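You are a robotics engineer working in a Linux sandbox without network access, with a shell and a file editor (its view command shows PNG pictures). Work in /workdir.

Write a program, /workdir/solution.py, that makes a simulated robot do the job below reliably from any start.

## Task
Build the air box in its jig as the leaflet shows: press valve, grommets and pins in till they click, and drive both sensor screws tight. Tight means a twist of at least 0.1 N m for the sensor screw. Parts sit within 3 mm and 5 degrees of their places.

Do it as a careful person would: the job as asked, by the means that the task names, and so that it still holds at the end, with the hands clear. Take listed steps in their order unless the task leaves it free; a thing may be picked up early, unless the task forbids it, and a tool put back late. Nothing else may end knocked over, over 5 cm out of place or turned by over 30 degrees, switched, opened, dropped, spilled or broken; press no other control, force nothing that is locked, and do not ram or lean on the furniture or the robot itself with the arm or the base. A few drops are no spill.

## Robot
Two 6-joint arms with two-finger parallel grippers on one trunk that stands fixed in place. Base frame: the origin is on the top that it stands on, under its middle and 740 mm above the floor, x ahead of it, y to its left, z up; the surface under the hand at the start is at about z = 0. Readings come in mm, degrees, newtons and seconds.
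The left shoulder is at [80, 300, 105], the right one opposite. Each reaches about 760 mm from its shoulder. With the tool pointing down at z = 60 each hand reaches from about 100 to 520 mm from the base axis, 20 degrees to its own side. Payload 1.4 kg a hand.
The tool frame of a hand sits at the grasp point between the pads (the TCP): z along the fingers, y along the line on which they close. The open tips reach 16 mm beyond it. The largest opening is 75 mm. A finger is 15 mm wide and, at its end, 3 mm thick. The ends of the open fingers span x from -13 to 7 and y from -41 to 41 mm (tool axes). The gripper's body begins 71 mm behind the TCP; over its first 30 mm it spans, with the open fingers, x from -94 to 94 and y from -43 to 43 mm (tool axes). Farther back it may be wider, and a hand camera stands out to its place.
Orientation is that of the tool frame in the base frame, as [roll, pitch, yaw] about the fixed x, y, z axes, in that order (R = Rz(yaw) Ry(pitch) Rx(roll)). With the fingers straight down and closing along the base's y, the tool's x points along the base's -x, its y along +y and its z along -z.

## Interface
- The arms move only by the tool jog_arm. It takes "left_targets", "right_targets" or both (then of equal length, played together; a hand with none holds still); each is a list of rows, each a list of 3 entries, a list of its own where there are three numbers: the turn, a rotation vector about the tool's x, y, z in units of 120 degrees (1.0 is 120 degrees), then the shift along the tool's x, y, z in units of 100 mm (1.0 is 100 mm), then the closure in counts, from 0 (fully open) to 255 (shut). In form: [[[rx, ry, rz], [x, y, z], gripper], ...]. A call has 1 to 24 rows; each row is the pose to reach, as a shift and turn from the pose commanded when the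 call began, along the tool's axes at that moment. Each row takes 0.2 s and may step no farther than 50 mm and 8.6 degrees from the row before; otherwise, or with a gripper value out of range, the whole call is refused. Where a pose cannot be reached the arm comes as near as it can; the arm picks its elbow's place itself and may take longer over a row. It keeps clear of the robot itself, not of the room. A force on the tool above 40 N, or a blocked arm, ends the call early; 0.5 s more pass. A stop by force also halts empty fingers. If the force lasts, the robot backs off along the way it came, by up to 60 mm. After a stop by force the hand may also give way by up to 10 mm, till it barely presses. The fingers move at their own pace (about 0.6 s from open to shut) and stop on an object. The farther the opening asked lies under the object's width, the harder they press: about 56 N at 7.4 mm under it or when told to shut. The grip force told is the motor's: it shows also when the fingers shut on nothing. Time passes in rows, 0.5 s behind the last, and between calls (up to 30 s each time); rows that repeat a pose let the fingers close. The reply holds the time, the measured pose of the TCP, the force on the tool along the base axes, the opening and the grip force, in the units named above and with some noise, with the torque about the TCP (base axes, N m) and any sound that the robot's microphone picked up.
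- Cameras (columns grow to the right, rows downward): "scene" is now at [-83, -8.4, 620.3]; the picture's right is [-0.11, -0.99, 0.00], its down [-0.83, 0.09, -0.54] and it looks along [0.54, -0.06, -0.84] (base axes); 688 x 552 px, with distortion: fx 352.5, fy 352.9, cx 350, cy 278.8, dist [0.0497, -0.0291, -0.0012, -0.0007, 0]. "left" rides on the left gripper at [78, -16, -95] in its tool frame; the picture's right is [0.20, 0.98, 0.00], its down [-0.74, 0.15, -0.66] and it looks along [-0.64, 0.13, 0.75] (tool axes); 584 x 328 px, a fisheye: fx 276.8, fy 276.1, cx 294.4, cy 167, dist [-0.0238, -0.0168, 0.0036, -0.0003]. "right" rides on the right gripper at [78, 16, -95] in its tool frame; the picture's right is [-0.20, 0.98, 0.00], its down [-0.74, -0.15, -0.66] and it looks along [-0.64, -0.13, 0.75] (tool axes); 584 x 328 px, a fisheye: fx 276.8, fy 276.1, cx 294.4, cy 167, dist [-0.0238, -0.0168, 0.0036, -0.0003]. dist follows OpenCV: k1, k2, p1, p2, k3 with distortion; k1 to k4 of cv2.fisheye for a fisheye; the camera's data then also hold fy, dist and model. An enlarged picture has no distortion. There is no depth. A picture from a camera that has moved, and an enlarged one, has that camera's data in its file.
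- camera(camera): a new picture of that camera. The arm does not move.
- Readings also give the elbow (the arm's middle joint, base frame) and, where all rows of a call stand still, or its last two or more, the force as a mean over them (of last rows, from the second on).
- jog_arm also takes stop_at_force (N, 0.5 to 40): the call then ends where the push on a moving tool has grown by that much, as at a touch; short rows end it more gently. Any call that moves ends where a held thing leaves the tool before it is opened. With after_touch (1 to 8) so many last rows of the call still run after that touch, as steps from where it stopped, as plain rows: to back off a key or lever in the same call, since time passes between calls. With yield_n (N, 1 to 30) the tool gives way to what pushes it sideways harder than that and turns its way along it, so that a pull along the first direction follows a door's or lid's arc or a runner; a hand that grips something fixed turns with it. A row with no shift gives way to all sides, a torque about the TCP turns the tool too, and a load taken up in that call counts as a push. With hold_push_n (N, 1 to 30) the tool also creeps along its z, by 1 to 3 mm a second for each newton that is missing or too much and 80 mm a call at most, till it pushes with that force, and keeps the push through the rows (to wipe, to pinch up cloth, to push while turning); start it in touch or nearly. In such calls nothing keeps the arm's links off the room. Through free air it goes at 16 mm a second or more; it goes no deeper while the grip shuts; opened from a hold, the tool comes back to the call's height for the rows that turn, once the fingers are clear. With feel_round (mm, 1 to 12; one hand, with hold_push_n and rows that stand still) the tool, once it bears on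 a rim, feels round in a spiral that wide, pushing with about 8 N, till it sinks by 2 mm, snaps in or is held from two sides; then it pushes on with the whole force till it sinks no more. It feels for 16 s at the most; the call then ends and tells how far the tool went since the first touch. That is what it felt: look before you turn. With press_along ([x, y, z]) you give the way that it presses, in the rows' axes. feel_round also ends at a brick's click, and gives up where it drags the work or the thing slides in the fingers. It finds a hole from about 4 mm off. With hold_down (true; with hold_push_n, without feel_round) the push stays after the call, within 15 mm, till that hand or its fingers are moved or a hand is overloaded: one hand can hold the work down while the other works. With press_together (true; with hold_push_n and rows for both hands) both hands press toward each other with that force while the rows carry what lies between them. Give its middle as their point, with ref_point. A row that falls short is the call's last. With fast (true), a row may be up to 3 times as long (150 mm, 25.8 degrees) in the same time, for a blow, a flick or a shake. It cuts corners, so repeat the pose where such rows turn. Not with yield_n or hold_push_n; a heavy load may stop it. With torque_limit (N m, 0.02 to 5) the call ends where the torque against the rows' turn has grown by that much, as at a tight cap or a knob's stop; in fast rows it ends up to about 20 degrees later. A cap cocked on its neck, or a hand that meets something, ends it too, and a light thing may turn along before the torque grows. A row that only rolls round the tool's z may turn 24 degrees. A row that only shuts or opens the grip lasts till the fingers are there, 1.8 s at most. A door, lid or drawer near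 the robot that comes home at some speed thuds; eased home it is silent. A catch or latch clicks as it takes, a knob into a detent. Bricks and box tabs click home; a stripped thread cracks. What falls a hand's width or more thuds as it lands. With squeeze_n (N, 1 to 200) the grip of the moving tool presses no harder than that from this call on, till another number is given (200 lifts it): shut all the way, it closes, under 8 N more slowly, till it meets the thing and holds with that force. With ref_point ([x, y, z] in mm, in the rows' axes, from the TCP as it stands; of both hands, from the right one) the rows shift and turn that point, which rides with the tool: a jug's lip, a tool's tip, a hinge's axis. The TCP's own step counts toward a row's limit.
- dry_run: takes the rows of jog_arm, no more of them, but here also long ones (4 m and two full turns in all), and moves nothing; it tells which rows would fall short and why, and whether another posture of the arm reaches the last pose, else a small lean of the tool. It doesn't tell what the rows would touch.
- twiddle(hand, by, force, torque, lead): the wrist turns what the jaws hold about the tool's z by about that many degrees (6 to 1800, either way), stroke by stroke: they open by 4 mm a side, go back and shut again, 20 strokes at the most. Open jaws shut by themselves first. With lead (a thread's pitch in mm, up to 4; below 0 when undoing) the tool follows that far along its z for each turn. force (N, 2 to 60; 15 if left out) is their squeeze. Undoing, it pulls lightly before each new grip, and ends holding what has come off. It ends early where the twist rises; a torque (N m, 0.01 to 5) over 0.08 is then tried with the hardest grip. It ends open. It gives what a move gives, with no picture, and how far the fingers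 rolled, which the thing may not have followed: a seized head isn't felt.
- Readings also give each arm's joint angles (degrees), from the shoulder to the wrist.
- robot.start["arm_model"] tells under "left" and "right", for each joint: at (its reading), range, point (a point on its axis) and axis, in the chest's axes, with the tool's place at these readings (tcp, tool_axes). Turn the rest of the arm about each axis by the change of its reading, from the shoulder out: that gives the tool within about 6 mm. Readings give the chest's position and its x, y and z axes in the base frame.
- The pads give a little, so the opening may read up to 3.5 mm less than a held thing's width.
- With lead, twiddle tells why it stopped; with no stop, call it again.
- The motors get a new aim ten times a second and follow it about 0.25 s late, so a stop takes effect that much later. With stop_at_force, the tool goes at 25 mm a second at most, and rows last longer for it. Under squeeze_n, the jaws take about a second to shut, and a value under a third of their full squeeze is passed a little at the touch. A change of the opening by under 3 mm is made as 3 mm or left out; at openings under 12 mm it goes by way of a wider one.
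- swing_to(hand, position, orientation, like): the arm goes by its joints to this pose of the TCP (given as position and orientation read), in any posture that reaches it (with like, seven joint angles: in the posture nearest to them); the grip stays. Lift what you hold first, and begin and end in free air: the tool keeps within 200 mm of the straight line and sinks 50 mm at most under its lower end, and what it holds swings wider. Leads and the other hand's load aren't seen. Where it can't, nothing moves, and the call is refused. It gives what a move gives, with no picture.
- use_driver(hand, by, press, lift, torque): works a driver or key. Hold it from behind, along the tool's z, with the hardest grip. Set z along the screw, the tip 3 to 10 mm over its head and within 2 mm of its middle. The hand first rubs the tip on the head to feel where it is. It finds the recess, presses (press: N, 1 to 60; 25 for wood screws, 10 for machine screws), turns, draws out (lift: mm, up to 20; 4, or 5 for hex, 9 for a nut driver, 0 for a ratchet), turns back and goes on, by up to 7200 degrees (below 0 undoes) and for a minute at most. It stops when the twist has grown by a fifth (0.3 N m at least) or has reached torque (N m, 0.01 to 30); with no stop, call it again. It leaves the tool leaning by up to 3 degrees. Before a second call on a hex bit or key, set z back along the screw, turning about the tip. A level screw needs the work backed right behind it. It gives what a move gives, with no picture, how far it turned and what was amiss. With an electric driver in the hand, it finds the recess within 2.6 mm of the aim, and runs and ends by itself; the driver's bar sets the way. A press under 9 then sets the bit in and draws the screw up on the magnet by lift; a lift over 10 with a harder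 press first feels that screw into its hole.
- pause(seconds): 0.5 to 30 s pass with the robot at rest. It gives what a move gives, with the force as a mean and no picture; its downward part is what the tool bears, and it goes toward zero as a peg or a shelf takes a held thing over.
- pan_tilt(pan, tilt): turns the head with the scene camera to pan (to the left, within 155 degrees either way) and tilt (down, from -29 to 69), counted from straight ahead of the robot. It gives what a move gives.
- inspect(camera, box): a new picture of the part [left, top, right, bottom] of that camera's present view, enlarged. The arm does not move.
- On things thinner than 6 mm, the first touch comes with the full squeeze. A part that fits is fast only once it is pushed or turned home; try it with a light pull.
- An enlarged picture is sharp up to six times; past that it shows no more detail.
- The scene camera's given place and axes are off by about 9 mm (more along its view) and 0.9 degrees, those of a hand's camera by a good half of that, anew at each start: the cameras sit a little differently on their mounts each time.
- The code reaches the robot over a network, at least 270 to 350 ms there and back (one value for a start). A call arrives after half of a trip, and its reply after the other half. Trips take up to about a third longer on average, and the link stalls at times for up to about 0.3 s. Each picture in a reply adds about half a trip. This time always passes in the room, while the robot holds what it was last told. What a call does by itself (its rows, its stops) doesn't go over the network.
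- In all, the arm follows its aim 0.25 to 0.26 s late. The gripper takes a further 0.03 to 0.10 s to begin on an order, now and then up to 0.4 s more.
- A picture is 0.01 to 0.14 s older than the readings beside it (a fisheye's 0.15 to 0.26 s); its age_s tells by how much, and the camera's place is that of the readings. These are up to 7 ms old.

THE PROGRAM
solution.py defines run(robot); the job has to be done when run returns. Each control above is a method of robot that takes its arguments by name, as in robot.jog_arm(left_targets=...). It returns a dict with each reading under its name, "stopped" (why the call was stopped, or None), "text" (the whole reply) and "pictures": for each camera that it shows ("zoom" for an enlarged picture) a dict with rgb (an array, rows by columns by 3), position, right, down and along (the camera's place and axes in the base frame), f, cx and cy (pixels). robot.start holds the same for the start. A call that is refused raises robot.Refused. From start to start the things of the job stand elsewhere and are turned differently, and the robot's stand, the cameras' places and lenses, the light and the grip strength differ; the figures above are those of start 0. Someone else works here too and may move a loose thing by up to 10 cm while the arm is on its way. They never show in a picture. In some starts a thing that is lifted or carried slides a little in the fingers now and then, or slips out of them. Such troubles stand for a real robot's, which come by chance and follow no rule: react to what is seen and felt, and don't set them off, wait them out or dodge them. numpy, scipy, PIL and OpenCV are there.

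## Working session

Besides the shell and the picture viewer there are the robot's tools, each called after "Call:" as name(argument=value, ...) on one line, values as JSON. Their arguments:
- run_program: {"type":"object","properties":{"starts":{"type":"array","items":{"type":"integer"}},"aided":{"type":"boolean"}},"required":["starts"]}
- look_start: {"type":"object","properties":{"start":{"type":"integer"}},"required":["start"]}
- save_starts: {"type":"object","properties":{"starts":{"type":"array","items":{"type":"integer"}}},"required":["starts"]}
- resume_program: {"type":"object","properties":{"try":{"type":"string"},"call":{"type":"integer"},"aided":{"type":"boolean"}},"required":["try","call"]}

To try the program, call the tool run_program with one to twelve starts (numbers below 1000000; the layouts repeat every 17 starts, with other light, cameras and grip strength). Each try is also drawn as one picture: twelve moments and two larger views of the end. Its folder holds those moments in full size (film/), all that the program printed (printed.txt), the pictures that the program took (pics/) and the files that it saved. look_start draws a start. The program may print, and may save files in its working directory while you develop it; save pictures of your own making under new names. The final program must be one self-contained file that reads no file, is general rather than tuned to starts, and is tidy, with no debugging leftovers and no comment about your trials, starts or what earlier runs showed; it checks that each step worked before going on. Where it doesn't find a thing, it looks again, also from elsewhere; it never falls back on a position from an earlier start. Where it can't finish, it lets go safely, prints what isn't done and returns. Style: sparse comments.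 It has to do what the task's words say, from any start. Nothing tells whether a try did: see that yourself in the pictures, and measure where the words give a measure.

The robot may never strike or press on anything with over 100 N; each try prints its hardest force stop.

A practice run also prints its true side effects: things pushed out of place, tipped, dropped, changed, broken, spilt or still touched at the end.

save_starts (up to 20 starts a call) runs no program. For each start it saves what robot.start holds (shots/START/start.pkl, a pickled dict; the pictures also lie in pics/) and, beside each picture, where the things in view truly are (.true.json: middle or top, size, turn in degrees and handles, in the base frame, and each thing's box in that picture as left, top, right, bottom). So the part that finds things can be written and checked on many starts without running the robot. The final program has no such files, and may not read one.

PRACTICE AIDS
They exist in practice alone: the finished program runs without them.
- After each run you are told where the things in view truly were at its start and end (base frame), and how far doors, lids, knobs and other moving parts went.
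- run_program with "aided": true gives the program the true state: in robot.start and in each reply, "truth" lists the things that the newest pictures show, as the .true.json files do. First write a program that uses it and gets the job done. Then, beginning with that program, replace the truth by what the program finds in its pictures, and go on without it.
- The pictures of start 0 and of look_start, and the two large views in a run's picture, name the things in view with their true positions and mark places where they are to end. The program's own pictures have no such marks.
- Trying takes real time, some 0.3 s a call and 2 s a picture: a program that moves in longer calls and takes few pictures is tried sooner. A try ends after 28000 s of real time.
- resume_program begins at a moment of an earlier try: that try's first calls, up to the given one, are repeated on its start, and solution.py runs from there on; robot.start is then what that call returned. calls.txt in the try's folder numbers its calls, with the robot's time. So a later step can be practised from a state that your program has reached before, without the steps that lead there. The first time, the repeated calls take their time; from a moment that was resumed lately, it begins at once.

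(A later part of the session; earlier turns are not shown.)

```bash
cd /workdir; cat src/a_geom.py src/b_shape.py src/c_models.py
```

```text
"""Builds the compact air box in its jig with two arms. Lengths are in mm, angles in degrees."""
import itertools
import math

import cv2
import numpy as np
from scipy.spatial import ConvexHull
from scipy.spatial.transform import Rotation

# ---------------------------------------------------------------- geometry

DEG = math.pi / 180
UP = np.array([0., 0., 1.])
norm = np.linalg.norm


def rot(vector):
    return cv2.Rodrigues(np.asarray(vector, float) * DEG)[0]


def rotvec(R):
    return Rotation.from_matrix(R[:3, :3]).as_rotvec() / DEG


def rx(a):
    c, s = math.cos(a * DEG), math.sin(a * DEG)
    return np.array([[1, 0, 0], [0, c, -s], [0, s, c]])


def ry(a):
    c, s = math.cos(a * DEG), math.sin(a * DEG)
    return np.array([[c, 0, s], [0, 1, 0], [-s, 0, c]])


def rz(a):
    c, s = math.cos(a * DEG), math.sin(a * DEG)
    return np.array([[c, -s, 0], [s, c, 0], [0, 0, 1]])


def pose(p=(0, 0, 0), R=None):
    T = np.eye(4)
    T[:3, 3] = p
    if R is not None:
        T[:3, :3] = R
    return T


def inv(T):
    return pose(-T[:3, :3].T @ T[:3, 3], T[:3, :3].T)


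def apply(T, points):
    return np.asarray(points, float) @ T[:3, :3].T + T[:3, 3]


def unit(v):
    return v / (norm(v, axis=-1, keepdims=True) + 1e-12)


def wrap(a):
    return (a + 180) % 360 - 180


def shifted(T, v):
    return pose(T[:3, 3] + v, T[:3, :3])


def raised(T, height):
    return shifted(T, height * UP)


def nudged(T, d):
    """T shifted by d[:3] and turned about its own origin by d[3:], in the outer axes."""
    return pose(T[:3, 3] + d[:3], rot(d[3:]) @ T[:3, :3])


def between(A, B):
    """The nudge that takes A to B."""
    return np.r_[B[:3, 3] - A[:3, 3], rotvec(B[:3, :3] @ A[:3, :3].T)]


def angle(u, v):
    return math.acos(np.clip(unit(u) @ unit(v), -1, 1)) / DEG


def turn_onto(u, v):
    return rot(unit(np.cross(u, v)) * angle(u, v))


def heading(v):
    return math.atan2(v[1], v[0]) / DEG


def spread(sigmas, R=np.eye(3)):
    """Covariance of a nudge from its deviations along and about the axes R."""
    B = np.kron(np.eye(2), R[:3, :3])
    return B @ np.diag(np.square(np.asarray(sigmas, float))) @ B.T


# ---------------------------------------------------------------- shapes


def outline(x0, x1, y0, y1, z, radius=0., pieces=4):
    if not radius:
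        return np.array([[x1, y1, z], [x0, y1, z], [x0, y0, z], [x1, y0, z]], float)
    corners = outline(x0 + radius, x1 - radius, y0 + radius, y1 - radius, z)
    turns = (np.arange(4)[:, None] + np.linspace(0, 1, pieces + 1)) * math.pi / 2
    arcs = np.stack([np.cos(turns), np.sin(turns), 0 * turns], -1)
    return (corners[:, None] + radius * arcs).reshape(-1, 3)


class Shape:
    """Edges to be matched in pictures, and convex solids that hide things and must not be hit."""
    FACES = 14

    def __init__(self, step=1.5):
        self.step = step
        self.points, self.tangents, self.cones, self.planes, self.corners = [], [], [], [], []

    def count(self, length):
        return max(1, round(length / self.step))

    def edge(self, a, b):
        a, b = np.array(a, float), np.array(b, float)
        n = self.count(norm(b - a))
        self.points.append(a + np.outer((np.arange(n) + .5) / n, b - a))
        self.tangents.append(np.tile(unit(b - a), (n, 1)))

    def loop(self, points):
        for a, b in zip(points, np.roll(points, -1, 0)):
            self.edge(a, b)

    def ring(self, centre, radius, R=np.eye(3)):
        n = max(16, self.count(2 * math.pi * radius))
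        t = np.arange(n) * 2 * math.pi / n
        self.points.append(centre + radius * np.c_[np.cos(t), np.sin(t), 0 * t] @ R.T)
        self.tangents.append(np.c_[-np.sin(t), np.cos(t), 0 * t] @ R.T)

    def solid(self, low, high):
        """The convex solid between two polygons with matching corners."""
        corners = np.vstack([low, high])
        normals = [np.cross(p[1] - p[0], p[2] - p[0]) for p in (low, high)]
        normals += list(np.cross(np.roll(high, -1, 0) - low, high - np.roll(low, -1, 0)))
        normals = unit(np.array(normals))
        normals *= np.sign(np.sum(normals * (np.vstack([low[0], high[0], low]) - corners.mean(0)), 1))[:, None]
        planes = np.c_[normals, (corners @ normals.T).max(0)]
        self.planes.append(planes[np.arange(self.FACES) % len(planes)])
        self.corners.append(corners)

    def prism(self, low, high):
        self.solid(low, high)
        self.loop(low)
        self.loop(high)
        for a, b in zip(low, high):
            self.edge(a, b)

    def block(self, x0, x1, y0, y1, z0, z1, radius=0.):
        self.solid(outline(x0, x1, y0, y1, z0, radius, 1), outline(x0, x1, y0, y1, z1, radius, 1))

    def box(self, x0, x1, y0, y1, z0, z1, radius=0.):
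        if not radius:
            return self.prism(outline(x0, x1, y0, y1, z0), outline(x0, x1, y0, y1, z1))
        self.block(x0, x1, y0, y1, z0, z1, radius)
        for z in (z0, z1):
            self.loop(outline(x0, x1, y0, y1, z, radius))

    def lathe(self, centre, profile, R=np.eye(3), rings=None):
        """A round body from (radius, height) pairs; rings lists those of them that show as edges."""
        at = [np.array(centre, float) + R[:, 2] * z for _, z in profile]
        t = np.arange(12) * math.pi / 6
        circle = np.c_[np.cos(t), np.sin(t), 0 * t] @ R.T
        for i, (r, z) in enumerate(profile):
            if rings is None or i in rings:
                self.ring(at[i], r, R)
            if i and abs(z - profile[i - 1][1]) > 1e-6:
                r0, length = profile[i - 1][0], z - profile[i - 1][1]
                self.solid(at[i - 1] + r0 * circle, at[i] + r * circle)
                n = self.count(abs(length))
                for s in (np.arange(n) + .5) / n:
                    self.cones.append([*(at[i - 1] + s * (at[i] - at[i - 1])), *R[:, 2],
                                       r0 + s * (r - r0), (r - r0) / length])

    def done(self):
        self.points = np.vstack(self.points or [np.zeros((0, 3))])
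        self.tangents = np.vstack(self.tangents or [np.zeros((0, 3))])
        self.cones = np.array(self.cones).reshape(-1, 8)
        self.planes = np.array(self.planes, np.float32)
        self.balls = np.array([[*c.mean(0), norm(c - c.mean(0), axis=1).max()] for c in self.corners])
        self.corners = np.vstack(self.corners)
        self.middle = (self.corners.min(0) + self.corners.max(0)) / 2
        self.radius = norm(self.corners - self.middle, axis=1).max()
        return self

    def edges(self, eye):
        """Points and tangents of all edges, with the outlines of round bodies as seen from eye."""
        centre, axis, r, slope = np.split(self.cones, [3, 6, 7], 1)
        along = np.sum((eye - centre) * axis, 1, keepdims=True)
        across = eye - centre - along * axis
        c = np.clip((r + slope * along) / (norm(across, axis=1, keepdims=True) + 1e-9), -1, 1)
        u = unit(across)
        rays = [c * u + side * np.sqrt(1 - c * c) * np.cross(axis, u) for side in (1, -1)]
        return (np.vstack([self.points] + [centre + r * w for w in rays]),
                np.vstack([self.tangents] + [unit(axis + slope * w) for w in rays]))

    def hides(self, eye, points, inset=.12):
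        rays = (points - eye).astype(np.float32)
        to = self.balls[:, :3] - eye
        t = np.clip(rays @ to.T / np.sum(rays * rays, 1)[:, None], 0, 1)
        i, j = np.nonzero(norm(t[..., None] * rays[:, None] - to, axis=2) < self.balls[:, 3])
        planes = self.planes[j]
        rate = np.einsum('nkc,nc->nk', planes[..., :3], rays[i])
        t = (planes[..., 3] - inset - planes[..., :3] @ eye.astype(np.float32)) / np.where(rate == 0, 1e-9, rate)
        enter = np.where(rate < 0, t, 0).max(1, initial=0)
        leave = np.where(rate >= 0, t, 1).min(1, initial=1)
        hidden = np.zeros(len(points), bool)
        hidden[i[enter < leave]] = True
        return hidden

    def distance(self, points, beyond=40.):
        """How far each point is outside the solids, up to beyond; below zero inside."""
        out = np.full(len(points), beyond)
        i, j = np.nonzero(norm(points[:, None] - self.balls[:, :3], axis=2) < self.balls[:, 3] + beyond)
        planes = self.planes[j]
        gaps = np.einsum('nkc,nc->nk', planes[..., :3], points[i]) - planes[..., 3]
        np.minimum.at(out, i, gaps.max(1, initial=-1e9))
        return out


class Thing:
    """A shape at a pose; cov is how far that pose may be off."""

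    def __init__(self, shape, T=None, kind=None):
        self.shape, self.T, self.kind = shape, T, kind
        self.cov = self.relief = None

    @property
    def middle(self):
        return apply(self.T, self.shape.middle)


# ---------------------------------------------------------------- the parts

EARS = [(-124, 0), (124, 38), (124, -38)]
LUGS = list(itertools.product((-60, 60), (-80, 80)))
BOSS = (-40, -14.6)
SCREW_HOLES = [(-53, 0), (-5, 0)]
SOCKET = (-32, 0)
RACK_HOLES = {'grommet': [(-90, 26), (-28, 26), (34, 26)], 'valve': [(90, 26)],
              'pin': [(x, -30) for x in (-75, -25, 25, 75)]}
STAND_HOLES = {'sensor': [(-55, 30)], 'screw': [(-70, -32), (-25, -32)]}
BORES = {'grommet': 10.3, 'valve': 7.3, 'pin': 4.3, 'sensor': 7.3, 'screw': 2.7}


def plate(x, y, top, inset, bolt, holes=()):
    s = Shape(2)
    s.box(-x, x, -y, y, 0, top)
    for a, b in itertools.product((-1, 1), repeat=2):
        s.ring((a * (x - inset), b * (y - inset), top), bolt)
    for kind in holes:
        for hole in holes[kind]:
            s.ring((*hole, top), BORES[kind])
    return s


def jig_shape():
    s = plate(148.6, 88.6, 12, 8.6, 4)
    section = np.array([[0, 12], [12, 12], [12, 28], [4, 28], [0, 23]])
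    blocks = [(turn, 61, x, 17) for turn in (0, 180) for x in (-53, 53)] + [(90, 91, 0, 18), (270, 91, 0, 18)]
    for turn, out, x, half in blocks:
        s.prism(*[np.c_[np.full(5, x + end), section + [out, 0]] @ rz(turn).T for end in (-half, half)])
    for ear in EARS:
        s.lathe((*ear, 0), [(13, 12), (13, 54)])
    return s


def stand_shape():
    s = plate(100, 55, 18, 7, 3, STAND_HOLES)
    s.lathe((60, 0, 0), [(11, 18), (11, 60)])
    return s


def housing_shape():
    s = Shape(2)
    for x, y, z, r in ((98, 67.6, 69.5, 10), (98, 67.6, 51, 10), (95, 64, 69.5, 9), (95, 64, 55.5, 9),
                       (86, 56, 55.5, 6), (86, 56, 4.4, 6), (89.5, 61, 0, 10)):
        s.loop(outline(-x, x, -y, y, z, r))
    for xi, yi, x, y, low, high in ((95, 64, 98, 67.6, 51, 69.5), (86, 56, 89.5, 61, 0, 55.5), (86, 56, 95, 64, 51, 55.5)):
        for a in (-1, 1):
            s.block(*sorted((a * xi, a * x)), 3 - y, y - 3, low, high)
            s.block(3 - x, x - 3, *sorted((a * yi, a * y)), low, high)
    s.block(-86, 86, -56, 56, 0, 4.4)
    for x, y in EARS:
        s.lathe((x, y, 0), [(17, 43), (17, 55)])
        s.ring((x, y, 55), 10)
        s.block(*sorted((.72 * x, .9 * x)), y - 10, y + 10, 43, 54)
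    for lug in LUGS:
        s.lathe((*lug, 0), [(11, 58), (11, 70)])
        s.ring((*lug, 70), 4.9)
    s.lathe((*BOSS, 0), [(12, 4.4), (12, 12)])
    s.ring((*BOSS, 12), 7.3)
    s.lathe((0, 0, 29), [(19, 61), (19, 94)], rx(-90))
    s.ring((0, 94, 29), 15.7, rx(-90))
    return s


def filter_shape():
    s = Shape(2)
    s.box(-93, 93, -63, 63, 32, 38, 8.5)
    s.box(-83.5, 83.5, -52.5, 52.5, 0, 32)
    s.box(-25, 25, -6, 6, 38, 57)
    for a in (-1, 1):
        s.loop(outline(-77.4, 77.4, 5 * a, 50 * a, 38))
    return s


def cover_shape():
    s = Shape(2)
    s.box(-98, 98, -68, 68, 7, 11, 12.5)
    s.block(-93, 93, -63, 63, 0, 7, 8)
    s.solid(outline(-93, 93, -63, 63, 11, 8, 1), outline(-74, 74, -44, 44, 39, 8, 1))
    s.loop(outline(-93, 93, -63, 63, 11, 8))
    for lug in LUGS:
        s.lathe((*lug, 0), [(11, 7), (11, 13)])
        s.ring((*lug, 13), 5.1)
    s.box(-63, 5, -18, 18, 39, 65)
    s.block(5, 28, -18, 18, 39, 56)
    s.loop(outline(SOCKET[0] - 7.5, SOCKET[0] + 7.5, -7.2, 7.2, 65))
    for hole in SCREW_HOLES:
        s.ring((*hole, 65), 2.9)
    s.lathe((54, 0, 0), [(22, 39), (22, 79)])
    s.ring((54, 0, 79), 17.6)
    return s


def sensor_shape():
    s = Shape(.8)
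    s.box(-29, 35, -11, 11, 0, 3.4)
    for x, y in SCREW_HOLES:
        s.ring((x - SOCKET[0], y, 3.4), 3.6)
    shoulder, top = outline(-11.6, 11.6, -11, 11, 21.7, 2, 1), outline(-9.6, 9.6, -9, 9, 23.7, .1, 1)
    s.prism(shoulder - [0, 0, 17.3], shoulder)
    s.solid(shoulder, top)
    s.loop(top[::2])
    s.box(-6.1, 6.1, -23.5, -11, 9, 20.6)
    s.box(-6.9, 6.9, -6, 6, -23.7, 0)
    return s


def turned(profile, rings=None, bore=0):
    s = Shape(.8)
    s.lathe((0, 0, 0), profile, rings=rings)
    if bore:
        s.ring((0, 0, profile[-1][1]), bore)
    return s


def pole_shape():
    s = Shape(20)
    s.lathe((0, 0, 0), [(60, 0), (60, 14), (42, 14), (42, 60), (32, 60), (32, 600)])
    return s


SHAPES = {name: shape.done() for name, shape in dict(
    jig=jig_shape(), rack=plate(115, 55, 18, 7, 3, RACK_HOLES), stand=stand_shape(), pole=pole_shape(),
    housing=housing_shape(), filter=filter_shape(), cover=cover_shape(), sensor=sensor_shape(),
    valve=turned([(7, -8), (7, 0), (11, 0), (11, 8.7), (9.7, 10)], (0, 2, 3, 4)),
    grommet=turned([(8.6, -11), (10, -9.6), (10, 0), (14.5, 0), (14.5, 10), (9, 10), (9, 11.5)], (0, 3, 4, 6), 3.1),
    pin=turned([(2.7, -16), (3.9, -14.8), (3.9, 0), (8, 0), (8, 11.8), (6.8, 13)], (0, 2, 3, 5)),
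    screw=turned([(1.9, -14), (2.9, -13), (2.9, 0), (5.4, 0), (5.4, 3), (4.3, 4.1)], (0, 2, 3, 5)),
    driver=turned([(.6, 0), (2.5, 5), (2.5, 40), (12, 40), (17, 56), (17, 86), (10, 95)], (3, 6))).items()}

# ---------------------------------------------------------------- the hand

# Sections of a finger as (z, back, front, thickness), from its tip up.
FINGER = np.array([[15.5, -4, 6.5, 2.8], [12, -7.5, 6.6, 3.3], [-12.3, -29, 7, 7.3], [-39, -55, 10, 16],
                   [-60, -94, 12, 25]])


def fingers_shape(width):
    s = Shape(1)
    for side in (-1, 1):
        def place(points):
            return (np.array(points, float) + [0, width / 2, 0]) * [1, side, 1]

        sections = [place(outline(back, front, 0, thick, z)) for z, back, front, thick in FINGER]
        for low, high in zip(sections, sections[1:]):
            s.solid(low, high)
        for ends in (((6.6, 2.9, 14), (6.7, 7.25, -12.3)), ((6.5, .8, 15), (6.5, 2.2, 15)),
                     ((5.5, 0, 14.7), (-3.5, 0, 14.2)), ((-6.8, 0, 12.1), (-16.8, 0, 1.5))):
            s.edge(*place(ends))
    s.block(-94, 14, -75, 75, -95, -60)
    return s.done()
```

```bash
cd /workdir; cat src/d_vision.py src/e_arm.py
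```

```text
# ---------------------------------------------------------------- matching shapes in pictures

BINS = 8


class View:
    """An undistorted picture and the pose T of its camera."""

    def __init__(self, picture, T):
        self.rgb, self.T, self.cov = picture['rgb'], T, None
        self.f, self.c = picture['f'], np.array([picture['cx'], picture['cy']]) - .5
        self.size = np.array(self.rgb.shape[1::-1])
        self.tones = cv2.GaussianBlur(255 * (self.rgb.astype(np.float32) / 255) ** .7, (0, 0), .8)
        grain = np.abs(self.tones[:, 2:] - self.tones[:, :-2])[::4, ::4]
        self.noise = max(1., 1.5 * float(np.median(norm(grain, axis=2))))
        self.maps = {}

    def project(self, points):
        p = apply(inv(self.T), points)
        return self.f * p[..., :2] / np.maximum(p[..., 2:], 1e-3) + self.c

    def inside(self, pixels, border=3):
        return np.all((pixels > border) & (pixels < self.size - 1 - border), -1)

    def ground(self, pixels, height=0.):
        """Where the rays through these pixels meet a level plane."""
        p = (np.asarray(pixels, float) - self.c) / self.f
        rays = np.concatenate([p, np.ones_like(p[..., :1])], -1) @ self.T[:3, :3].T
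        return self.T[:3, 3] + rays * (height - self.T[2, 3]) / np.minimum(rays[..., 2:], -1e-3)

    def scale(self, point):
        """Pixels per mm at a point."""
        return self.f / max(apply(inv(self.T), point)[2], 1.)

    def hidden(self, points, things):
        out = np.zeros(len(points), bool)
        for thing in things:
            back = inv(thing.T)
            out |= thing.shape.hides(apply(back, self.T[:3, 3]), apply(back, points))
        return out

    def visible(self, thing, others=(), most=500, border=3):
        """The edge points of a thing that should show, and their tangents, in its own frame."""
        points, tangents = thing.shape.edges(apply(inv(thing.T), self.T[:3, 3]))
        world = apply(thing.T, points)
        keep = np.nonzero(self.inside(self.project(world), border))[0]
        if len(keep) > 2 * most:
            keep = keep[np.linspace(0, len(keep) - 1, 2 * most).astype(int)]
        keep = keep[~self.hidden(world[keep], [thing] + [o for o in others if o is not thing])]
        return points[keep], tangents[keep]

    def normals(self, points, tangents):
        pixels = self.project(points)
        along = unit(self.project(points + .1 * tangents) - pixels)
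        return pixels, along[..., ::-1] * [-1, 1]

    def nearest_edges(self, pixels, normals, sigma):
        """The offset along each normal to the likeliest edge of the picture, and its strength."""
        reach = int(2.5 * sigma + 3)
        steps = np.arange(-reach, reach + 1.)
        line = pixels[:, None] + normals[:, None] * steps[:, None]
        strips = [cv2.remap(self.tones, (line + k * normals[:, None, ::-1] * [1, -1]).astype(np.float32), None,
                            cv2.INTER_LINEAR, borderMode=cv2.BORDER_REPLICATE) for k in (-1.5, 0, 1.5)]
        mean = sum(strips) / 3
        slope = norm(mean[:, 2:] - mean[:, :-2], axis=2)
        skew = norm(strips[2] - strips[0], axis=2)[:, 2:-2]
        a, b, c = slope[:, :-2], slope[:, 1:-1], slope[:, 2:]
        offsets = steps[2:-2] + np.clip(.5 * (a - c) / np.minimum(a - 2 * b + c, -1e-6), -.5, .5)
        strength = np.clip(b - self.noise - .6 * skew, 0, None) * ((b >= a) & (b > c))
        strength /= strength + 3 * self.noise + 4
        best = np.argmax(strength * np.exp(-.5 * (offsets / sigma) ** 2), 1)
        rows = np.arange(len(pixels))
        return offsets[rows, best], strength[rows, best]

    def edge_maps(self, blur):
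        """For each edge direction, how near each pixel is to such an edge."""
        if 0 not in self.maps:
            gx, gy = (cv2.Sobel(self.tones, cv2.CV_32F, *d, scale=.25) for d in ((1, 0), (0, 1)))
            xx, yy, xy = (np.sum(a * b, 2) for a, b in ((gx, gx), (gy, gy), (gx, gy)))
            size, turn = np.sqrt(xx + yy), .5 * np.arctan2(2 * xy, xx - yy)
            thin = cv2.Canny((8 * size * np.cos(turn)).astype(np.int16), (8 * size * np.sin(turn)).astype(np.int16),
                             8 * (2 * self.noise + 1), 8 * (3.5 * self.noise + 3), L2gradient=True) > 0
            close = [np.abs((turn / math.pi * BINS - k + BINS / 2) % BINS - BINS / 2) < .9 for k in range(BINS)]
            self.maps[0] = np.array([cv2.distanceTransform((~(thin & c)).astype(np.uint8), cv2.DIST_L2, 3)
                                     for c in close])
        if blur not in self.maps:
            near = np.exp(-.5 * np.minimum(self.maps[0] / blur, 9) ** 2)
            clutter = np.array([cv2.blur(m, (int(8 * blur) + 9,) * 2) for m in near])
            self.maps[blur] = near - .7 * clutter
        return self.maps[blur]

    def scores(self, points, tangents, shifts, blur, in_pixels=False):
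        """How well these edges match after each of the shifts."""
        if len(points) < 8:
            return np.zeros(len(shifts))
        pixels, normals = self.normals(points, tangents)
        bins = np.round(np.arctan2(normals[:, 1], normals[:, 0]) / math.pi * BINS).astype(int) % BINS
        moved = pixels + shifts[:, None] if in_pixels else self.project(points + shifts[:, None])
        u, v = np.moveaxis(np.clip(np.round(moved), 0, self.size - 1).astype(int), -1, 0)
        seen = self.inside(moved, 1)
        return (self.edge_maps(blur)[bins, v, u] * seen).sum(1) / np.maximum(seen.sum(1), .6 * len(points))

    def support(self, thing, others=(), within=1.5):
        """The share of a thing's visible edges that the picture bears out, and how many points that is of."""
        points, tangents = self.visible(thing, others)
        if len(points) < 8:
            return 0., len(points)
        offsets, strength = self.nearest_edges(
            *self.normals(apply(thing.T, points), tangents @ thing.T[:3, :3].T), within)
        return float(np.mean(np.minimum(1, 2.5 * strength) * (np.abs(offsets) < within))), len(points)


def grid(reach, step):
    n = max(1, math.ceil(reach / step))
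    g = np.array(list(itertools.product(np.arange(-n, n + 1) * step, repeat=2)), float)
    return g[norm(g, axis=1) <= reach + step / 2]


def edge_rows(view, thing, points, tangents, sigma):
    """Weighted residuals of a thing's edges, and how they change with a shift of each point."""
    world = apply(thing.T, points)
    pixels, normals = view.normals(world, tangents @ thing.T[:3, :3].T)
    offsets, strength = view.nearest_edges(pixels, normals, sigma)
    p = apply(inv(view.T), world)
    rate = np.c_[normals, -np.sum(normals * p[:, :2], 1) / p[:, 2]] * view.f / p[:, 2:] @ view.T[:3, :3].T
    gap = max(thing.shape.step * view.scale(world.mean(0)), 1.)
    weight = strength / (1 + (offsets / (.6 * sigma)) ** 2) ** 2 * min(1., gap / 12) / (.5 + .1 * sigma ** 2)
    return world, rate, offsets, weight


def refine(pairs, free, others=(), sigmas=(5, 3, 3, 1.5, 1.5, 1), means=None):
    """Moves the free views and things so that each (view, thing) pair agrees; gives the joint covariance."""
    start = means or [x.T for x in free]
    prior = np.zeros((6 * len(free),) * 2)
    for k, x in enumerate(free):
        prior[6 * k:6 * k + 6, 6 * k:6 * k + 6] = np.linalg.inv(x.cov + 1e-8 * np.eye(6))
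    H = prior
    for n, sigma in enumerate(sigmas):
        if n in (0, len(sigmas) // 2):
            edges = [view.visible(thing, others) for view, thing in pairs]
        H, g = prior.copy(), prior @ np.concatenate([between(x.T, T) for x, T in zip(free, start)])
        for (view, thing), (points, tangents) in zip(pairs, edges):
            if len(points) < 5:
                continue
            world, rate, offsets, weight = edge_rows(view, thing, points, tangents, sigma)
            J = np.zeros((len(points), len(H)))
            for k, x in enumerate(free):
                sign = (x is thing) - (x is view)
                if sign:
                    J[:, 6 * k:6 * k + 6] = sign * np.c_[rate, np.cross(world - x.T[:3, 3], rate) * DEG]
            H += J.T @ (J * weight[:, None])
            g += J.T @ (weight * offsets)
        for x, d in zip(free, np.linalg.solve(H, g).reshape(-1, 6)):
            x.T = nudged(x.T, d)
    return np.linalg.inv(H)


def search(view, thing, others, reach, turns=(0,), keep=1, frame=None):
    """The best matching poses of a thing, as (score, pose), among shifts in a frame's plane and turns about its z.

    Without a frame, the shifts are level and the turns are about the thing's middle.
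    """
    start, found = thing.T, []
    frame = pose(thing.middle) if frame is None else frame
    scale = view.scale(thing.middle)
    step = max(2.5 / scale, reach / 10)
    shifts = grid(reach, step) @ frame[:3, :2].T
    for turn in turns:
        thing.T = frame @ pose(R=rz(turn)) @ inv(frame) @ start
        points, tangents = view.visible(thing, others, 150, -int(reach * scale))
        scores = view.scores(apply(thing.T, points), tangents @ thing.T[:3, :3].T, shifts, max(2, round(.7 * step * scale)))
        scores -= .02 * norm(shifts, axis=1) / reach
        found.append((scores.max(), shifted(thing.T, shifts[scores.argmax()])))
    thing.T = start
    return sorted(found, key=lambda c: -c[0])[:keep]


def aim_view(view, things, others, reach, rolls=(0,)):
    """Turns a view's camera so that known things fall on their edges; reach is in degrees."""
    pixels = reach * DEG * view.f
    step = max(3., pixels / 14)
    shifts, start, found = grid(pixels, step), view.T, []
    parts = [(t, *view.visible(t, others, 250, -int(pixels))) for t in things]
    points = np.vstack([apply(t.T, p) for t, p, _ in parts])
    tangents = np.vstack([u @ t.T[:3, :3].T for t, _, u in parts])
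    if len(points) < 20:
        return 0.
    stride = 1 + len(points) // 400
    centre = np.r_[(view.size / 2 - view.c) / view.f, 1]
    for roll in rolls:
        view.T = start @ pose(R=rot(unit(centre) * roll))
        scores = view.scores(points[::stride], tangents[::stride], shifts, max(2, round(.7 * step)), True)
        moved = centre + np.r_[shifts[scores.argmax()] / view.f, 0]
        found.append((scores.max(), view.T @ pose(R=turn_onto(moved, centre))))
    score, view.T = max(found, key=lambda c: c[0])
    return score


# ---------------------------------------------------------------- the arms

LOW, HIGH = np.array([-148, -88, 2, -88, -88, -118.]), np.array([148, 118, 175, 88, 88, 118.])
FOREARM, TOOL = np.array([-60, 0, 245.]), np.array([44, 0, 166.3])
STIFFNESS = np.array([80, 80, 80, 10, 10, 10.])
FRICTION = np.array([.4, 1, .8, .7, .55, .5])
PLAY = np.array([.14, .05, .02, .05, .05, .05])
OPEN = 75.
SUBSETS = [used for n in range(1, 7) for used in itertools.combinations(range(6), n)]


def hinge(axis, angles, offset):
    """Poses that are shifted by offset and then turned about one of their axes."""
    T = np.zeros(np.shape(angles) + (4, 4))
    i, j = (axis + 1) % 3, (axis + 2) % 3
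    T[..., axis, axis] = T[..., 3, 3] = 1
    T[..., i, i] = T[..., j, j] = np.cos(angles * DEG)
    T[..., j, i] = np.sin(angles * DEG)
    T[..., i, j] = -T[..., j, i]
    T[..., :3, 3] = offset
    return T


def links(side, q):
    """The frames at the six joints and at the tool, for any number of joint vectors."""
    a, b, c, d, e, f = np.moveaxis(np.asarray(q, float), -1, 0)
    steps = [hinge(2, a, (60, 300 * side, 105.1)), hinge(1, b, (20, 0, 0)), hinge(1, c, (0, 0, 264)),
             hinge(1, d, FOREARM), hinge(0, -e, (0, 0, 74)), hinge(2, f, (0, 0, 0)), pose(TOOL)]
    return list(itertools.accumulate(steps, np.matmul))


def solve(side, T):
    """Joint angles for any number of tool poses; nan where out of reach."""
    R = T[..., :3, :3]
    wrist = T[..., :3, 3] - R @ TOOL - (60, 300 * side, 105.1)
    a = np.arctan2(wrist[..., 1], wrist[..., 0])
    cos, sin = np.cos(a)[..., None], np.sin(a)[..., None]
    ahead, across = cos * R[..., 0, :] + sin * R[..., 1, :], cos * R[..., 1, :] - sin * R[..., 0, :]
    e = np.arcsin(np.clip(across[..., 2], -1, 1))
    f = np.arctan2(across[..., 0], across[..., 1])
    pitch = np.arctan2(ahead[..., 2], R[..., 2, 2])
    r = np.hypot(wrist[..., 0], wrist[..., 1]) - 20 - 74 * np.sin(pitch)
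    z = wrist[..., 2] - 74 * np.cos(pitch)
    length = norm(FOREARM)
    k = (r * r + z * z - 264 ** 2 - length ** 2) / (2 * 264 * length)
    bend = np.arccos(np.where(np.abs(k) < 1, k, np.nan))
    b = np.arctan2(r, z) - np.arctan2(length * np.sin(bend), 264 + length * k)
    c = bend - math.atan2(FOREARM[0], FOREARM[2])
    return wrap(np.stack([a, b, c, pitch - b - c, e, f], -1) / DEG)


def leeway(q):
    """How far the joints are from their stops and the elbow from being straight."""
    room = np.minimum(np.minimum(q - LOW, HIGH - q).min(-1), np.minimum(q[..., 2] - 26, 82 - np.abs(q[..., 4])))
    return np.nan_to_num(room, nan=-99.)


def jacobian(frames, point):
    """The nudge of a point on the tool for a degree at each joint."""
    axes = np.stack([sign * F[..., :3, k] for F, k, sign in zip(frames, (2, 1, 1, 1, 0, 2), (1, 1, 1, 1, -1, 1))], -2)
    arms = np.stack([point - F[..., :3, 3] for F in frames[:6]], -2)
    return np.swapaxes(np.concatenate([np.cross(axes, arms) * DEG, axes], -1), -1, -2)


def wind_up(frames, force, point):
    """How much farther the joints must be sent for a point of the tool to push with this force."""
    return force @ jacobian(frames, point)[..., :3, :] / (1000 * DEG * DEG * STIFFNESS)


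def carried(lever):
    """Turns a nudge about one point into the same nudge about a point this far off."""
    M = np.eye(6)
    M[:3, 3:] = np.cross(np.eye(3), lever).T * DEG
    return M


def holding_torques(frames):
    masses = [(1.5, 2, (0, 0, 0)), (1., 2, FOREARM / 2), (.45, 3, (0, 0, 10)), (.4, 5, (0, 0, 35)), (.9, 6, (-25, 0, -95))]
    torques = np.zeros(6)
    for k, (mass, link, point) in enumerate(masses):
        point = (frames[1][:3, 3] + frames[2][:3, 3]) / 2 if k == 0 else apply(frames[link], point)
        torques[:k + 2] -= (9.81e-3 * mass / DEG * jacobian(frames, point)[2])[:k + 2]
    return torques


def tool_pose(reply, name):
    return pose(reply[name + '_position'], Rotation.from_euler('xyz', reply[name + '_orientation'], degrees=True).as_matrix())


def camera_pose(picture):
    axes = np.column_stack([picture['right'], picture['down'], picture['along']])
    return pose(picture['position'], Rotation.from_matrix(axes).as_matrix())


class Setback(Exception):
    """A step failed in a way that a new look may mend."""


class Stopped(Setback):
    """A move ended early."""


class Arm:
    """One arm: its readings, a filter for where it truly is, and moves that allow for its soft joints.

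    The filter holds joint offsets, give under the arm's weight, a nudge of the base, a nudge of the tool
    in its own axes, and what is left over near the present posture.
    """
    OFFSETS, GIVE, BASE, MOUNT, LOCAL = slice(0, 6), slice(6, 10), slice(10, 16), slice(16, 22), slice(22, 28)
    LEFT_OVER = np.array([.7, .7, .7, .15, .15, .15])

    def __init__(self, robot, name):
        self.robot, self.name, self.side = robot, name, 1 if name == 'left' else -1
        self.x = np.zeros(28)
        self.x[self.GIVE] = .06, .03, .22, .3
        self.P = np.diag(np.square(np.r_[.7, .5, .5, 2, 2.5, 2.5, .06, .06, .15, .2, 7, 7, 2, .4, .6, .7,
                                         1.2, .6, 1.2, .5, .5, .5, self.LEFT_OVER]))
        self.lens = robot.start['pictures'][name]
        self.eye = self.given_eye = inv(tool_pose(robot.start, name)) @ camera_pose(self.lens)
        self.q, self.way = None, np.zeros(6)
        self.drag, self.drag_cov = np.c_[np.zeros(6), FRICTION], np.array([np.diag([.25, .2]) ** 2] * 6)
        self.held, self.calibrated, self.in_step = None, False, False
        self.opening, self.sounds = OPEN, ''
        self.read(robot.start)
        self.aim = self.q.copy()

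    def read(self, reply):
        j = reply[self.name + '_joint angles']
        self.track(np.array([-self.side * j[0], j[1], j[3], j[4], self.side * (j[5] - 90), -self.side * j[6]]),
                   tool_pose(reply, self.name))
        self.width, self.force = reply[self.name + '_width'], np.array(reply[self.name + '_contact_force'])

    def track(self, q, T):
        """Takes the joint readings q, made finer by the tool's pose as read."""
        frames = links(self.side, q)
        J = jacobian(frames, T[:3, 3]) / np.array([[.1]] * 3 + [[.05]] * 3)
        q = q + np.linalg.solve(J.T @ J + 400 * np.eye(6), J.T @ (between(frames[-1], T) / ([.1] * 3 + [.05] * 3)))
        if self.q is not None:
            self.way = np.clip(self.way + (q - self.q) / .15, -1, 1)
            keep = np.ones(28)
            keep[self.LOCAL] = math.exp(-norm((q - self.q) * [2, 2, 2, 1, 1, .5]) / 120)
            self.x *= keep
            self.P *= np.outer(keep, keep)
            self.P[self.LOCAL, self.LOCAL] += np.diag(self.LEFT_OVER ** 2 * (1 - keep[-1] ** 2))
        self.q = q

    def model(self, q, way=0.):
        """The true tool pose at these readings, and how it changes with the filter's state."""
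        torques = holding_torques(links(self.side, q))[1:5]
        frames = links(self.side, q + self.x[self.OFFSETS] + np.r_[0, self.x[self.GIVE] * torques, 0] - PLAY * way)
        foot = pose(frames[0][:3, 3])
        T = nudged(foot, self.x[self.BASE]) @ inv(foot) @ frames[-1] @ nudged(np.eye(4), self.x[self.MOUNT])
        J = jacobian(frames, frames[-1][:3, 3])
        return nudged(T, self.x[self.LOCAL]), np.hstack(
            [J, J[:, 1:5] * torques, carried(T[:3, 3] - foot[:3, 3]), np.kron(np.eye(2), T[:3, :3]), np.eye(6)])

    @property
    def T(self):
        return self.model(self.q, self.way)[0]

    @property
    def offsets(self):
        """About what must be added to the readings to give the joints' true angles."""
        return self.x[self.OFFSETS] + np.r_[0, self.x[self.GIVE] * (5, 4, .3, 0), 0]

    @property
    def ends(self):
        """What must go before and after a pose of the nominal arm to give the true one."""
        foot = pose((60, 300 * self.side, 105))
        return nudged(foot, self.x[self.BASE]) @ inv(foot), nudged(np.eye(4), self.x[self.MOUNT])

    def frames(self, q):
        """Nearly the true frames of the joints and the tool, for any number of readings."""
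        base, mount = self.ends
        *frames, tool = links(self.side, q + self.offsets)
        return [base @ frame for frame in frames] + [base @ tool @ mount]

    def reach(self, T):
        """Nearly the readings for any number of true tool poses."""
        base, mount = self.ends
        return solve(self.side, inv(base) @ T @ inv(mount)) - self.offsets

    def joints(self, T, way=0.):
        """The readings at which the tool is truly at T."""
        q = rough = self.reach(T)
        for _ in range(3):
            if not np.isnan(q).any():
                q = q + rough - self.reach(self.model(q, way)[0])
        return q

    def camera(self):
        """The camera's pose, its covariance, and how it changes with the filter's state."""
        T, J = self.model(self.q, self.way)
        J = carried(T[:3, :3] @ self.eye[:3, 3]) @ J
        return T @ self.eye, J @ self.P @ J.T, J

    def picture(self, centre, radius=math.inf):
        """A view from the hand's camera that takes in a ball, or as much round its middle as there is."""
        p, size = apply(inv(self.camera()[0]), centre), np.array(self.lens['rgb'].shape[1::-1])
        half = np.clip(self.lens['f'] * radius / norm(p), size[0] / 12, size[1] / 2)
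        middle = (self.lens['cx'], self.lens['cy']) + self.lens['f'] * angle(p, UP) * DEG * unit(p[:2])
        middle = np.clip(middle, half + (50, 0), size - half - (50, 0))
        zoom = self.robot.inspect(camera=self.name, box=np.r_[middle - half, middle + half].tolist())['pictures']['zoom']
        T = camera_pose(zoom) @ inv(self.given_eye)
        if norm(between(links(self.side, self.q)[-1], T)) > .4:
            self.track(solve(self.side, T), T)
        T, cov, _ = self.camera()
        view = View(zoom, T)
        view.cov = cov
        return view

    def learn(self, seen, cov):
        """Takes in a camera pose that was fitted with camera() as its prior."""
        T, prior, J = self.camera()
        gain = self.P @ J.T @ np.linalg.inv(prior)
        self.x += gain @ between(T, seen)
        self.P += gain @ (cov - prior) @ gain.T

    def call(self, control, **arguments):
        reply = getattr(self.robot, control)(**arguments)
        self.read(reply)
        self.sounds += ''.join(line for line in reply['text'].splitlines() if line.startswith('heard'))
        if reply['stopped'] or 'out of reach' in reply['text']:
            self.aim, self.in_step = self.q.copy(), False
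            self.drag_cov[:, 0, 0] += 1
            raise Stopped(reply['stopped'] or 'out of reach')

    def play(self, aims, openings=None, **options):
        """Sends the joints through these aims, one for each row, with more rows where a step is too long."""
        rows, last = [], self.aim
        for aim, opening in zip(aims, openings or [self.opening] * len(aims)):
            aim = np.clip(aim, LOW + .3, HIGH - .3)
            for n in itertools.count(1):
                path = np.linspace(last, aim, n + 1)
                poses = links(self.side, path)[-1]
                if all(norm(d[:3]) < 46 and norm(d[3:]) < 8.3 for d in map(between, poses, poses[1:])):
                    break
            rows += [(q, T, opening) for q, T in zip(path[1:], poses[1:])]
            last = aim
        for first in range(0, len(rows), 24):
            back, part = inv(links(self.side, self.aim)[-1]), rows[first:first + 24]
            targets = [[(rotvec(back @ T) / 120).tolist(), ((back @ T)[:3, 3] / 100).tolist(),
                        int(round(255 * (1 - np.clip(opening / OPEN, 0, 1))))] for _, T, opening in part]
            self.aim, _, self.opening = part[-1]
            self.call('jog_arm', **{self.name + '_targets': targets}, **options)

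    def swing(self, q):
        """A move to a pose given outright, which also tells again what the motors' aim is."""
        T = links(self.side, q)[-1]
        self.aim, self.in_step, self.drag[:, 0] = q.copy(), True, 0
        self.call('swing_to', hand=self.name, position=T[:3, 3].tolist(),
                  orientation=Rotation.from_matrix(T[:3, :3]).as_euler('xyz', degrees=True).tolist())

    def fingers(self, opening, **options):
        self.play([self.aim], [opening], **options)

    def lag(self, way):
        """How far the aim must lead each joint for it to move this way."""
        return self.drag[:, 0] + way * self.drag[:, 1]

    def steer(self, path, rest=2, free=True, push=0., opening=None):
        """Follows joint readings, a row for each, then rests. Without a push, it ends with the joints at ease."""
        before, path = self.q, np.array(path)
        steps = np.diff(np.vstack([before, path]), axis=0)
        ways, way = [], np.zeros(6)
        for step in steps[::-1]:
            way = np.where(np.abs(step) > .03, np.sign(step), way)
            ways.insert(0, way)
        for k in range(1, len(ways)):
            ways[k] = np.where(ways[k] == 0, ways[k - 1], ways[k])
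        aims = [q + self.lag(way) + push for q, way in zip(path, ways)]
        last = aims[-1]
        aims += [last] * rest + ([] if np.any(push) else [path[-1] + self.lag(0)])
        self.play(aims, None if opening is None else [opening] * len(aims))
        travel = np.abs(steps).sum(0)
        self.drag_cov += np.minimum(travel.max() / 25, 1) * np.diag([.2, .06]) ** 2 + np.diag([.04, .02]) ** 2
        for j in np.nonzero(ways[-1] * free)[0]:
            h = np.array([1, ways[-1][j]])
            gain = self.drag_cov[j] @ h / (h @ self.drag_cov[j] @ h + (.08 + .01 * min(travel.max(), 15)) ** 2)
            self.drag[j] += gain * np.clip(last[j] - self.q[j] - h @ self.drag[j], -1, 1)
            self.drag_cov[j] -= np.outer(gain, h @ self.drag_cov[j])
            self.way[j] = ways[-1][j]

    def line(self, T, step=12., **options):
        """A straight move of the tool, from where it is."""
        start, d = self.T, between(self.T, T)
        n = math.ceil(max(norm(d[:3]) / step, norm(d[3:]) / 6, 1))
        way = np.clip((self.joints(T) - self.q) / .15 + self.way, -1, 1)
        path = np.array([self.joints(nudged(start, d * k / n), way) for k in range(1, n + 1)])
        if np.isnan(path).any():
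            raise Stopped('out of reach')
        self.steer(np.where(np.abs(path - self.q).max(0) < .12, self.q, path), **options)

    def settle(self, T, point=(1, 0, 12), weights=None, within=.5, tries=5):
        """Brings a point of the tool to its place at T with as few joints as will do; gives what it is still off by.

        A joint cannot slide by less than a few tenths of a degree, so it backs off and comes again.
        """
        weights = np.diag([1, 1, 1, .25, .25, .25]) if weights is None else weights
        for attempt in range(tries + 1):
            here = self.T @ pose(point)
            d = weights @ between(here, T @ pose(point))
            if attempt == tries or norm(d) < within:
                return norm(d)
            J = weights @ jacobian(self.frames(self.q), here[:3, 3])
            options = []
            for used in map(list, SUBSETS):
                step = np.zeros(6)
                step[used] = np.linalg.solve(J[:, used].T @ J[:, used] + .01 * np.eye(len(used)), J[:, used].T @ d)
                options.append((norm(np.r_[J @ step - d, .13 * J[:, used].ravel()]) + .02 * len(used), step, used))
            _, step, used = min(options, key=lambda o: o[0])
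            way = np.zeros(6)
            way[used] = np.where(np.abs(step) > .45, np.sign(step), np.where(self.way < 0, -1, 1))[used]
            goal = self.q + step + PLAY * (way - self.way) * np.abs(way)
            back = np.where((goal - self.q) * way > .45, self.q, goal - .55 * way)
            self.steer([back] * 2 * bool(np.any(back != self.q)) + [goal])
```

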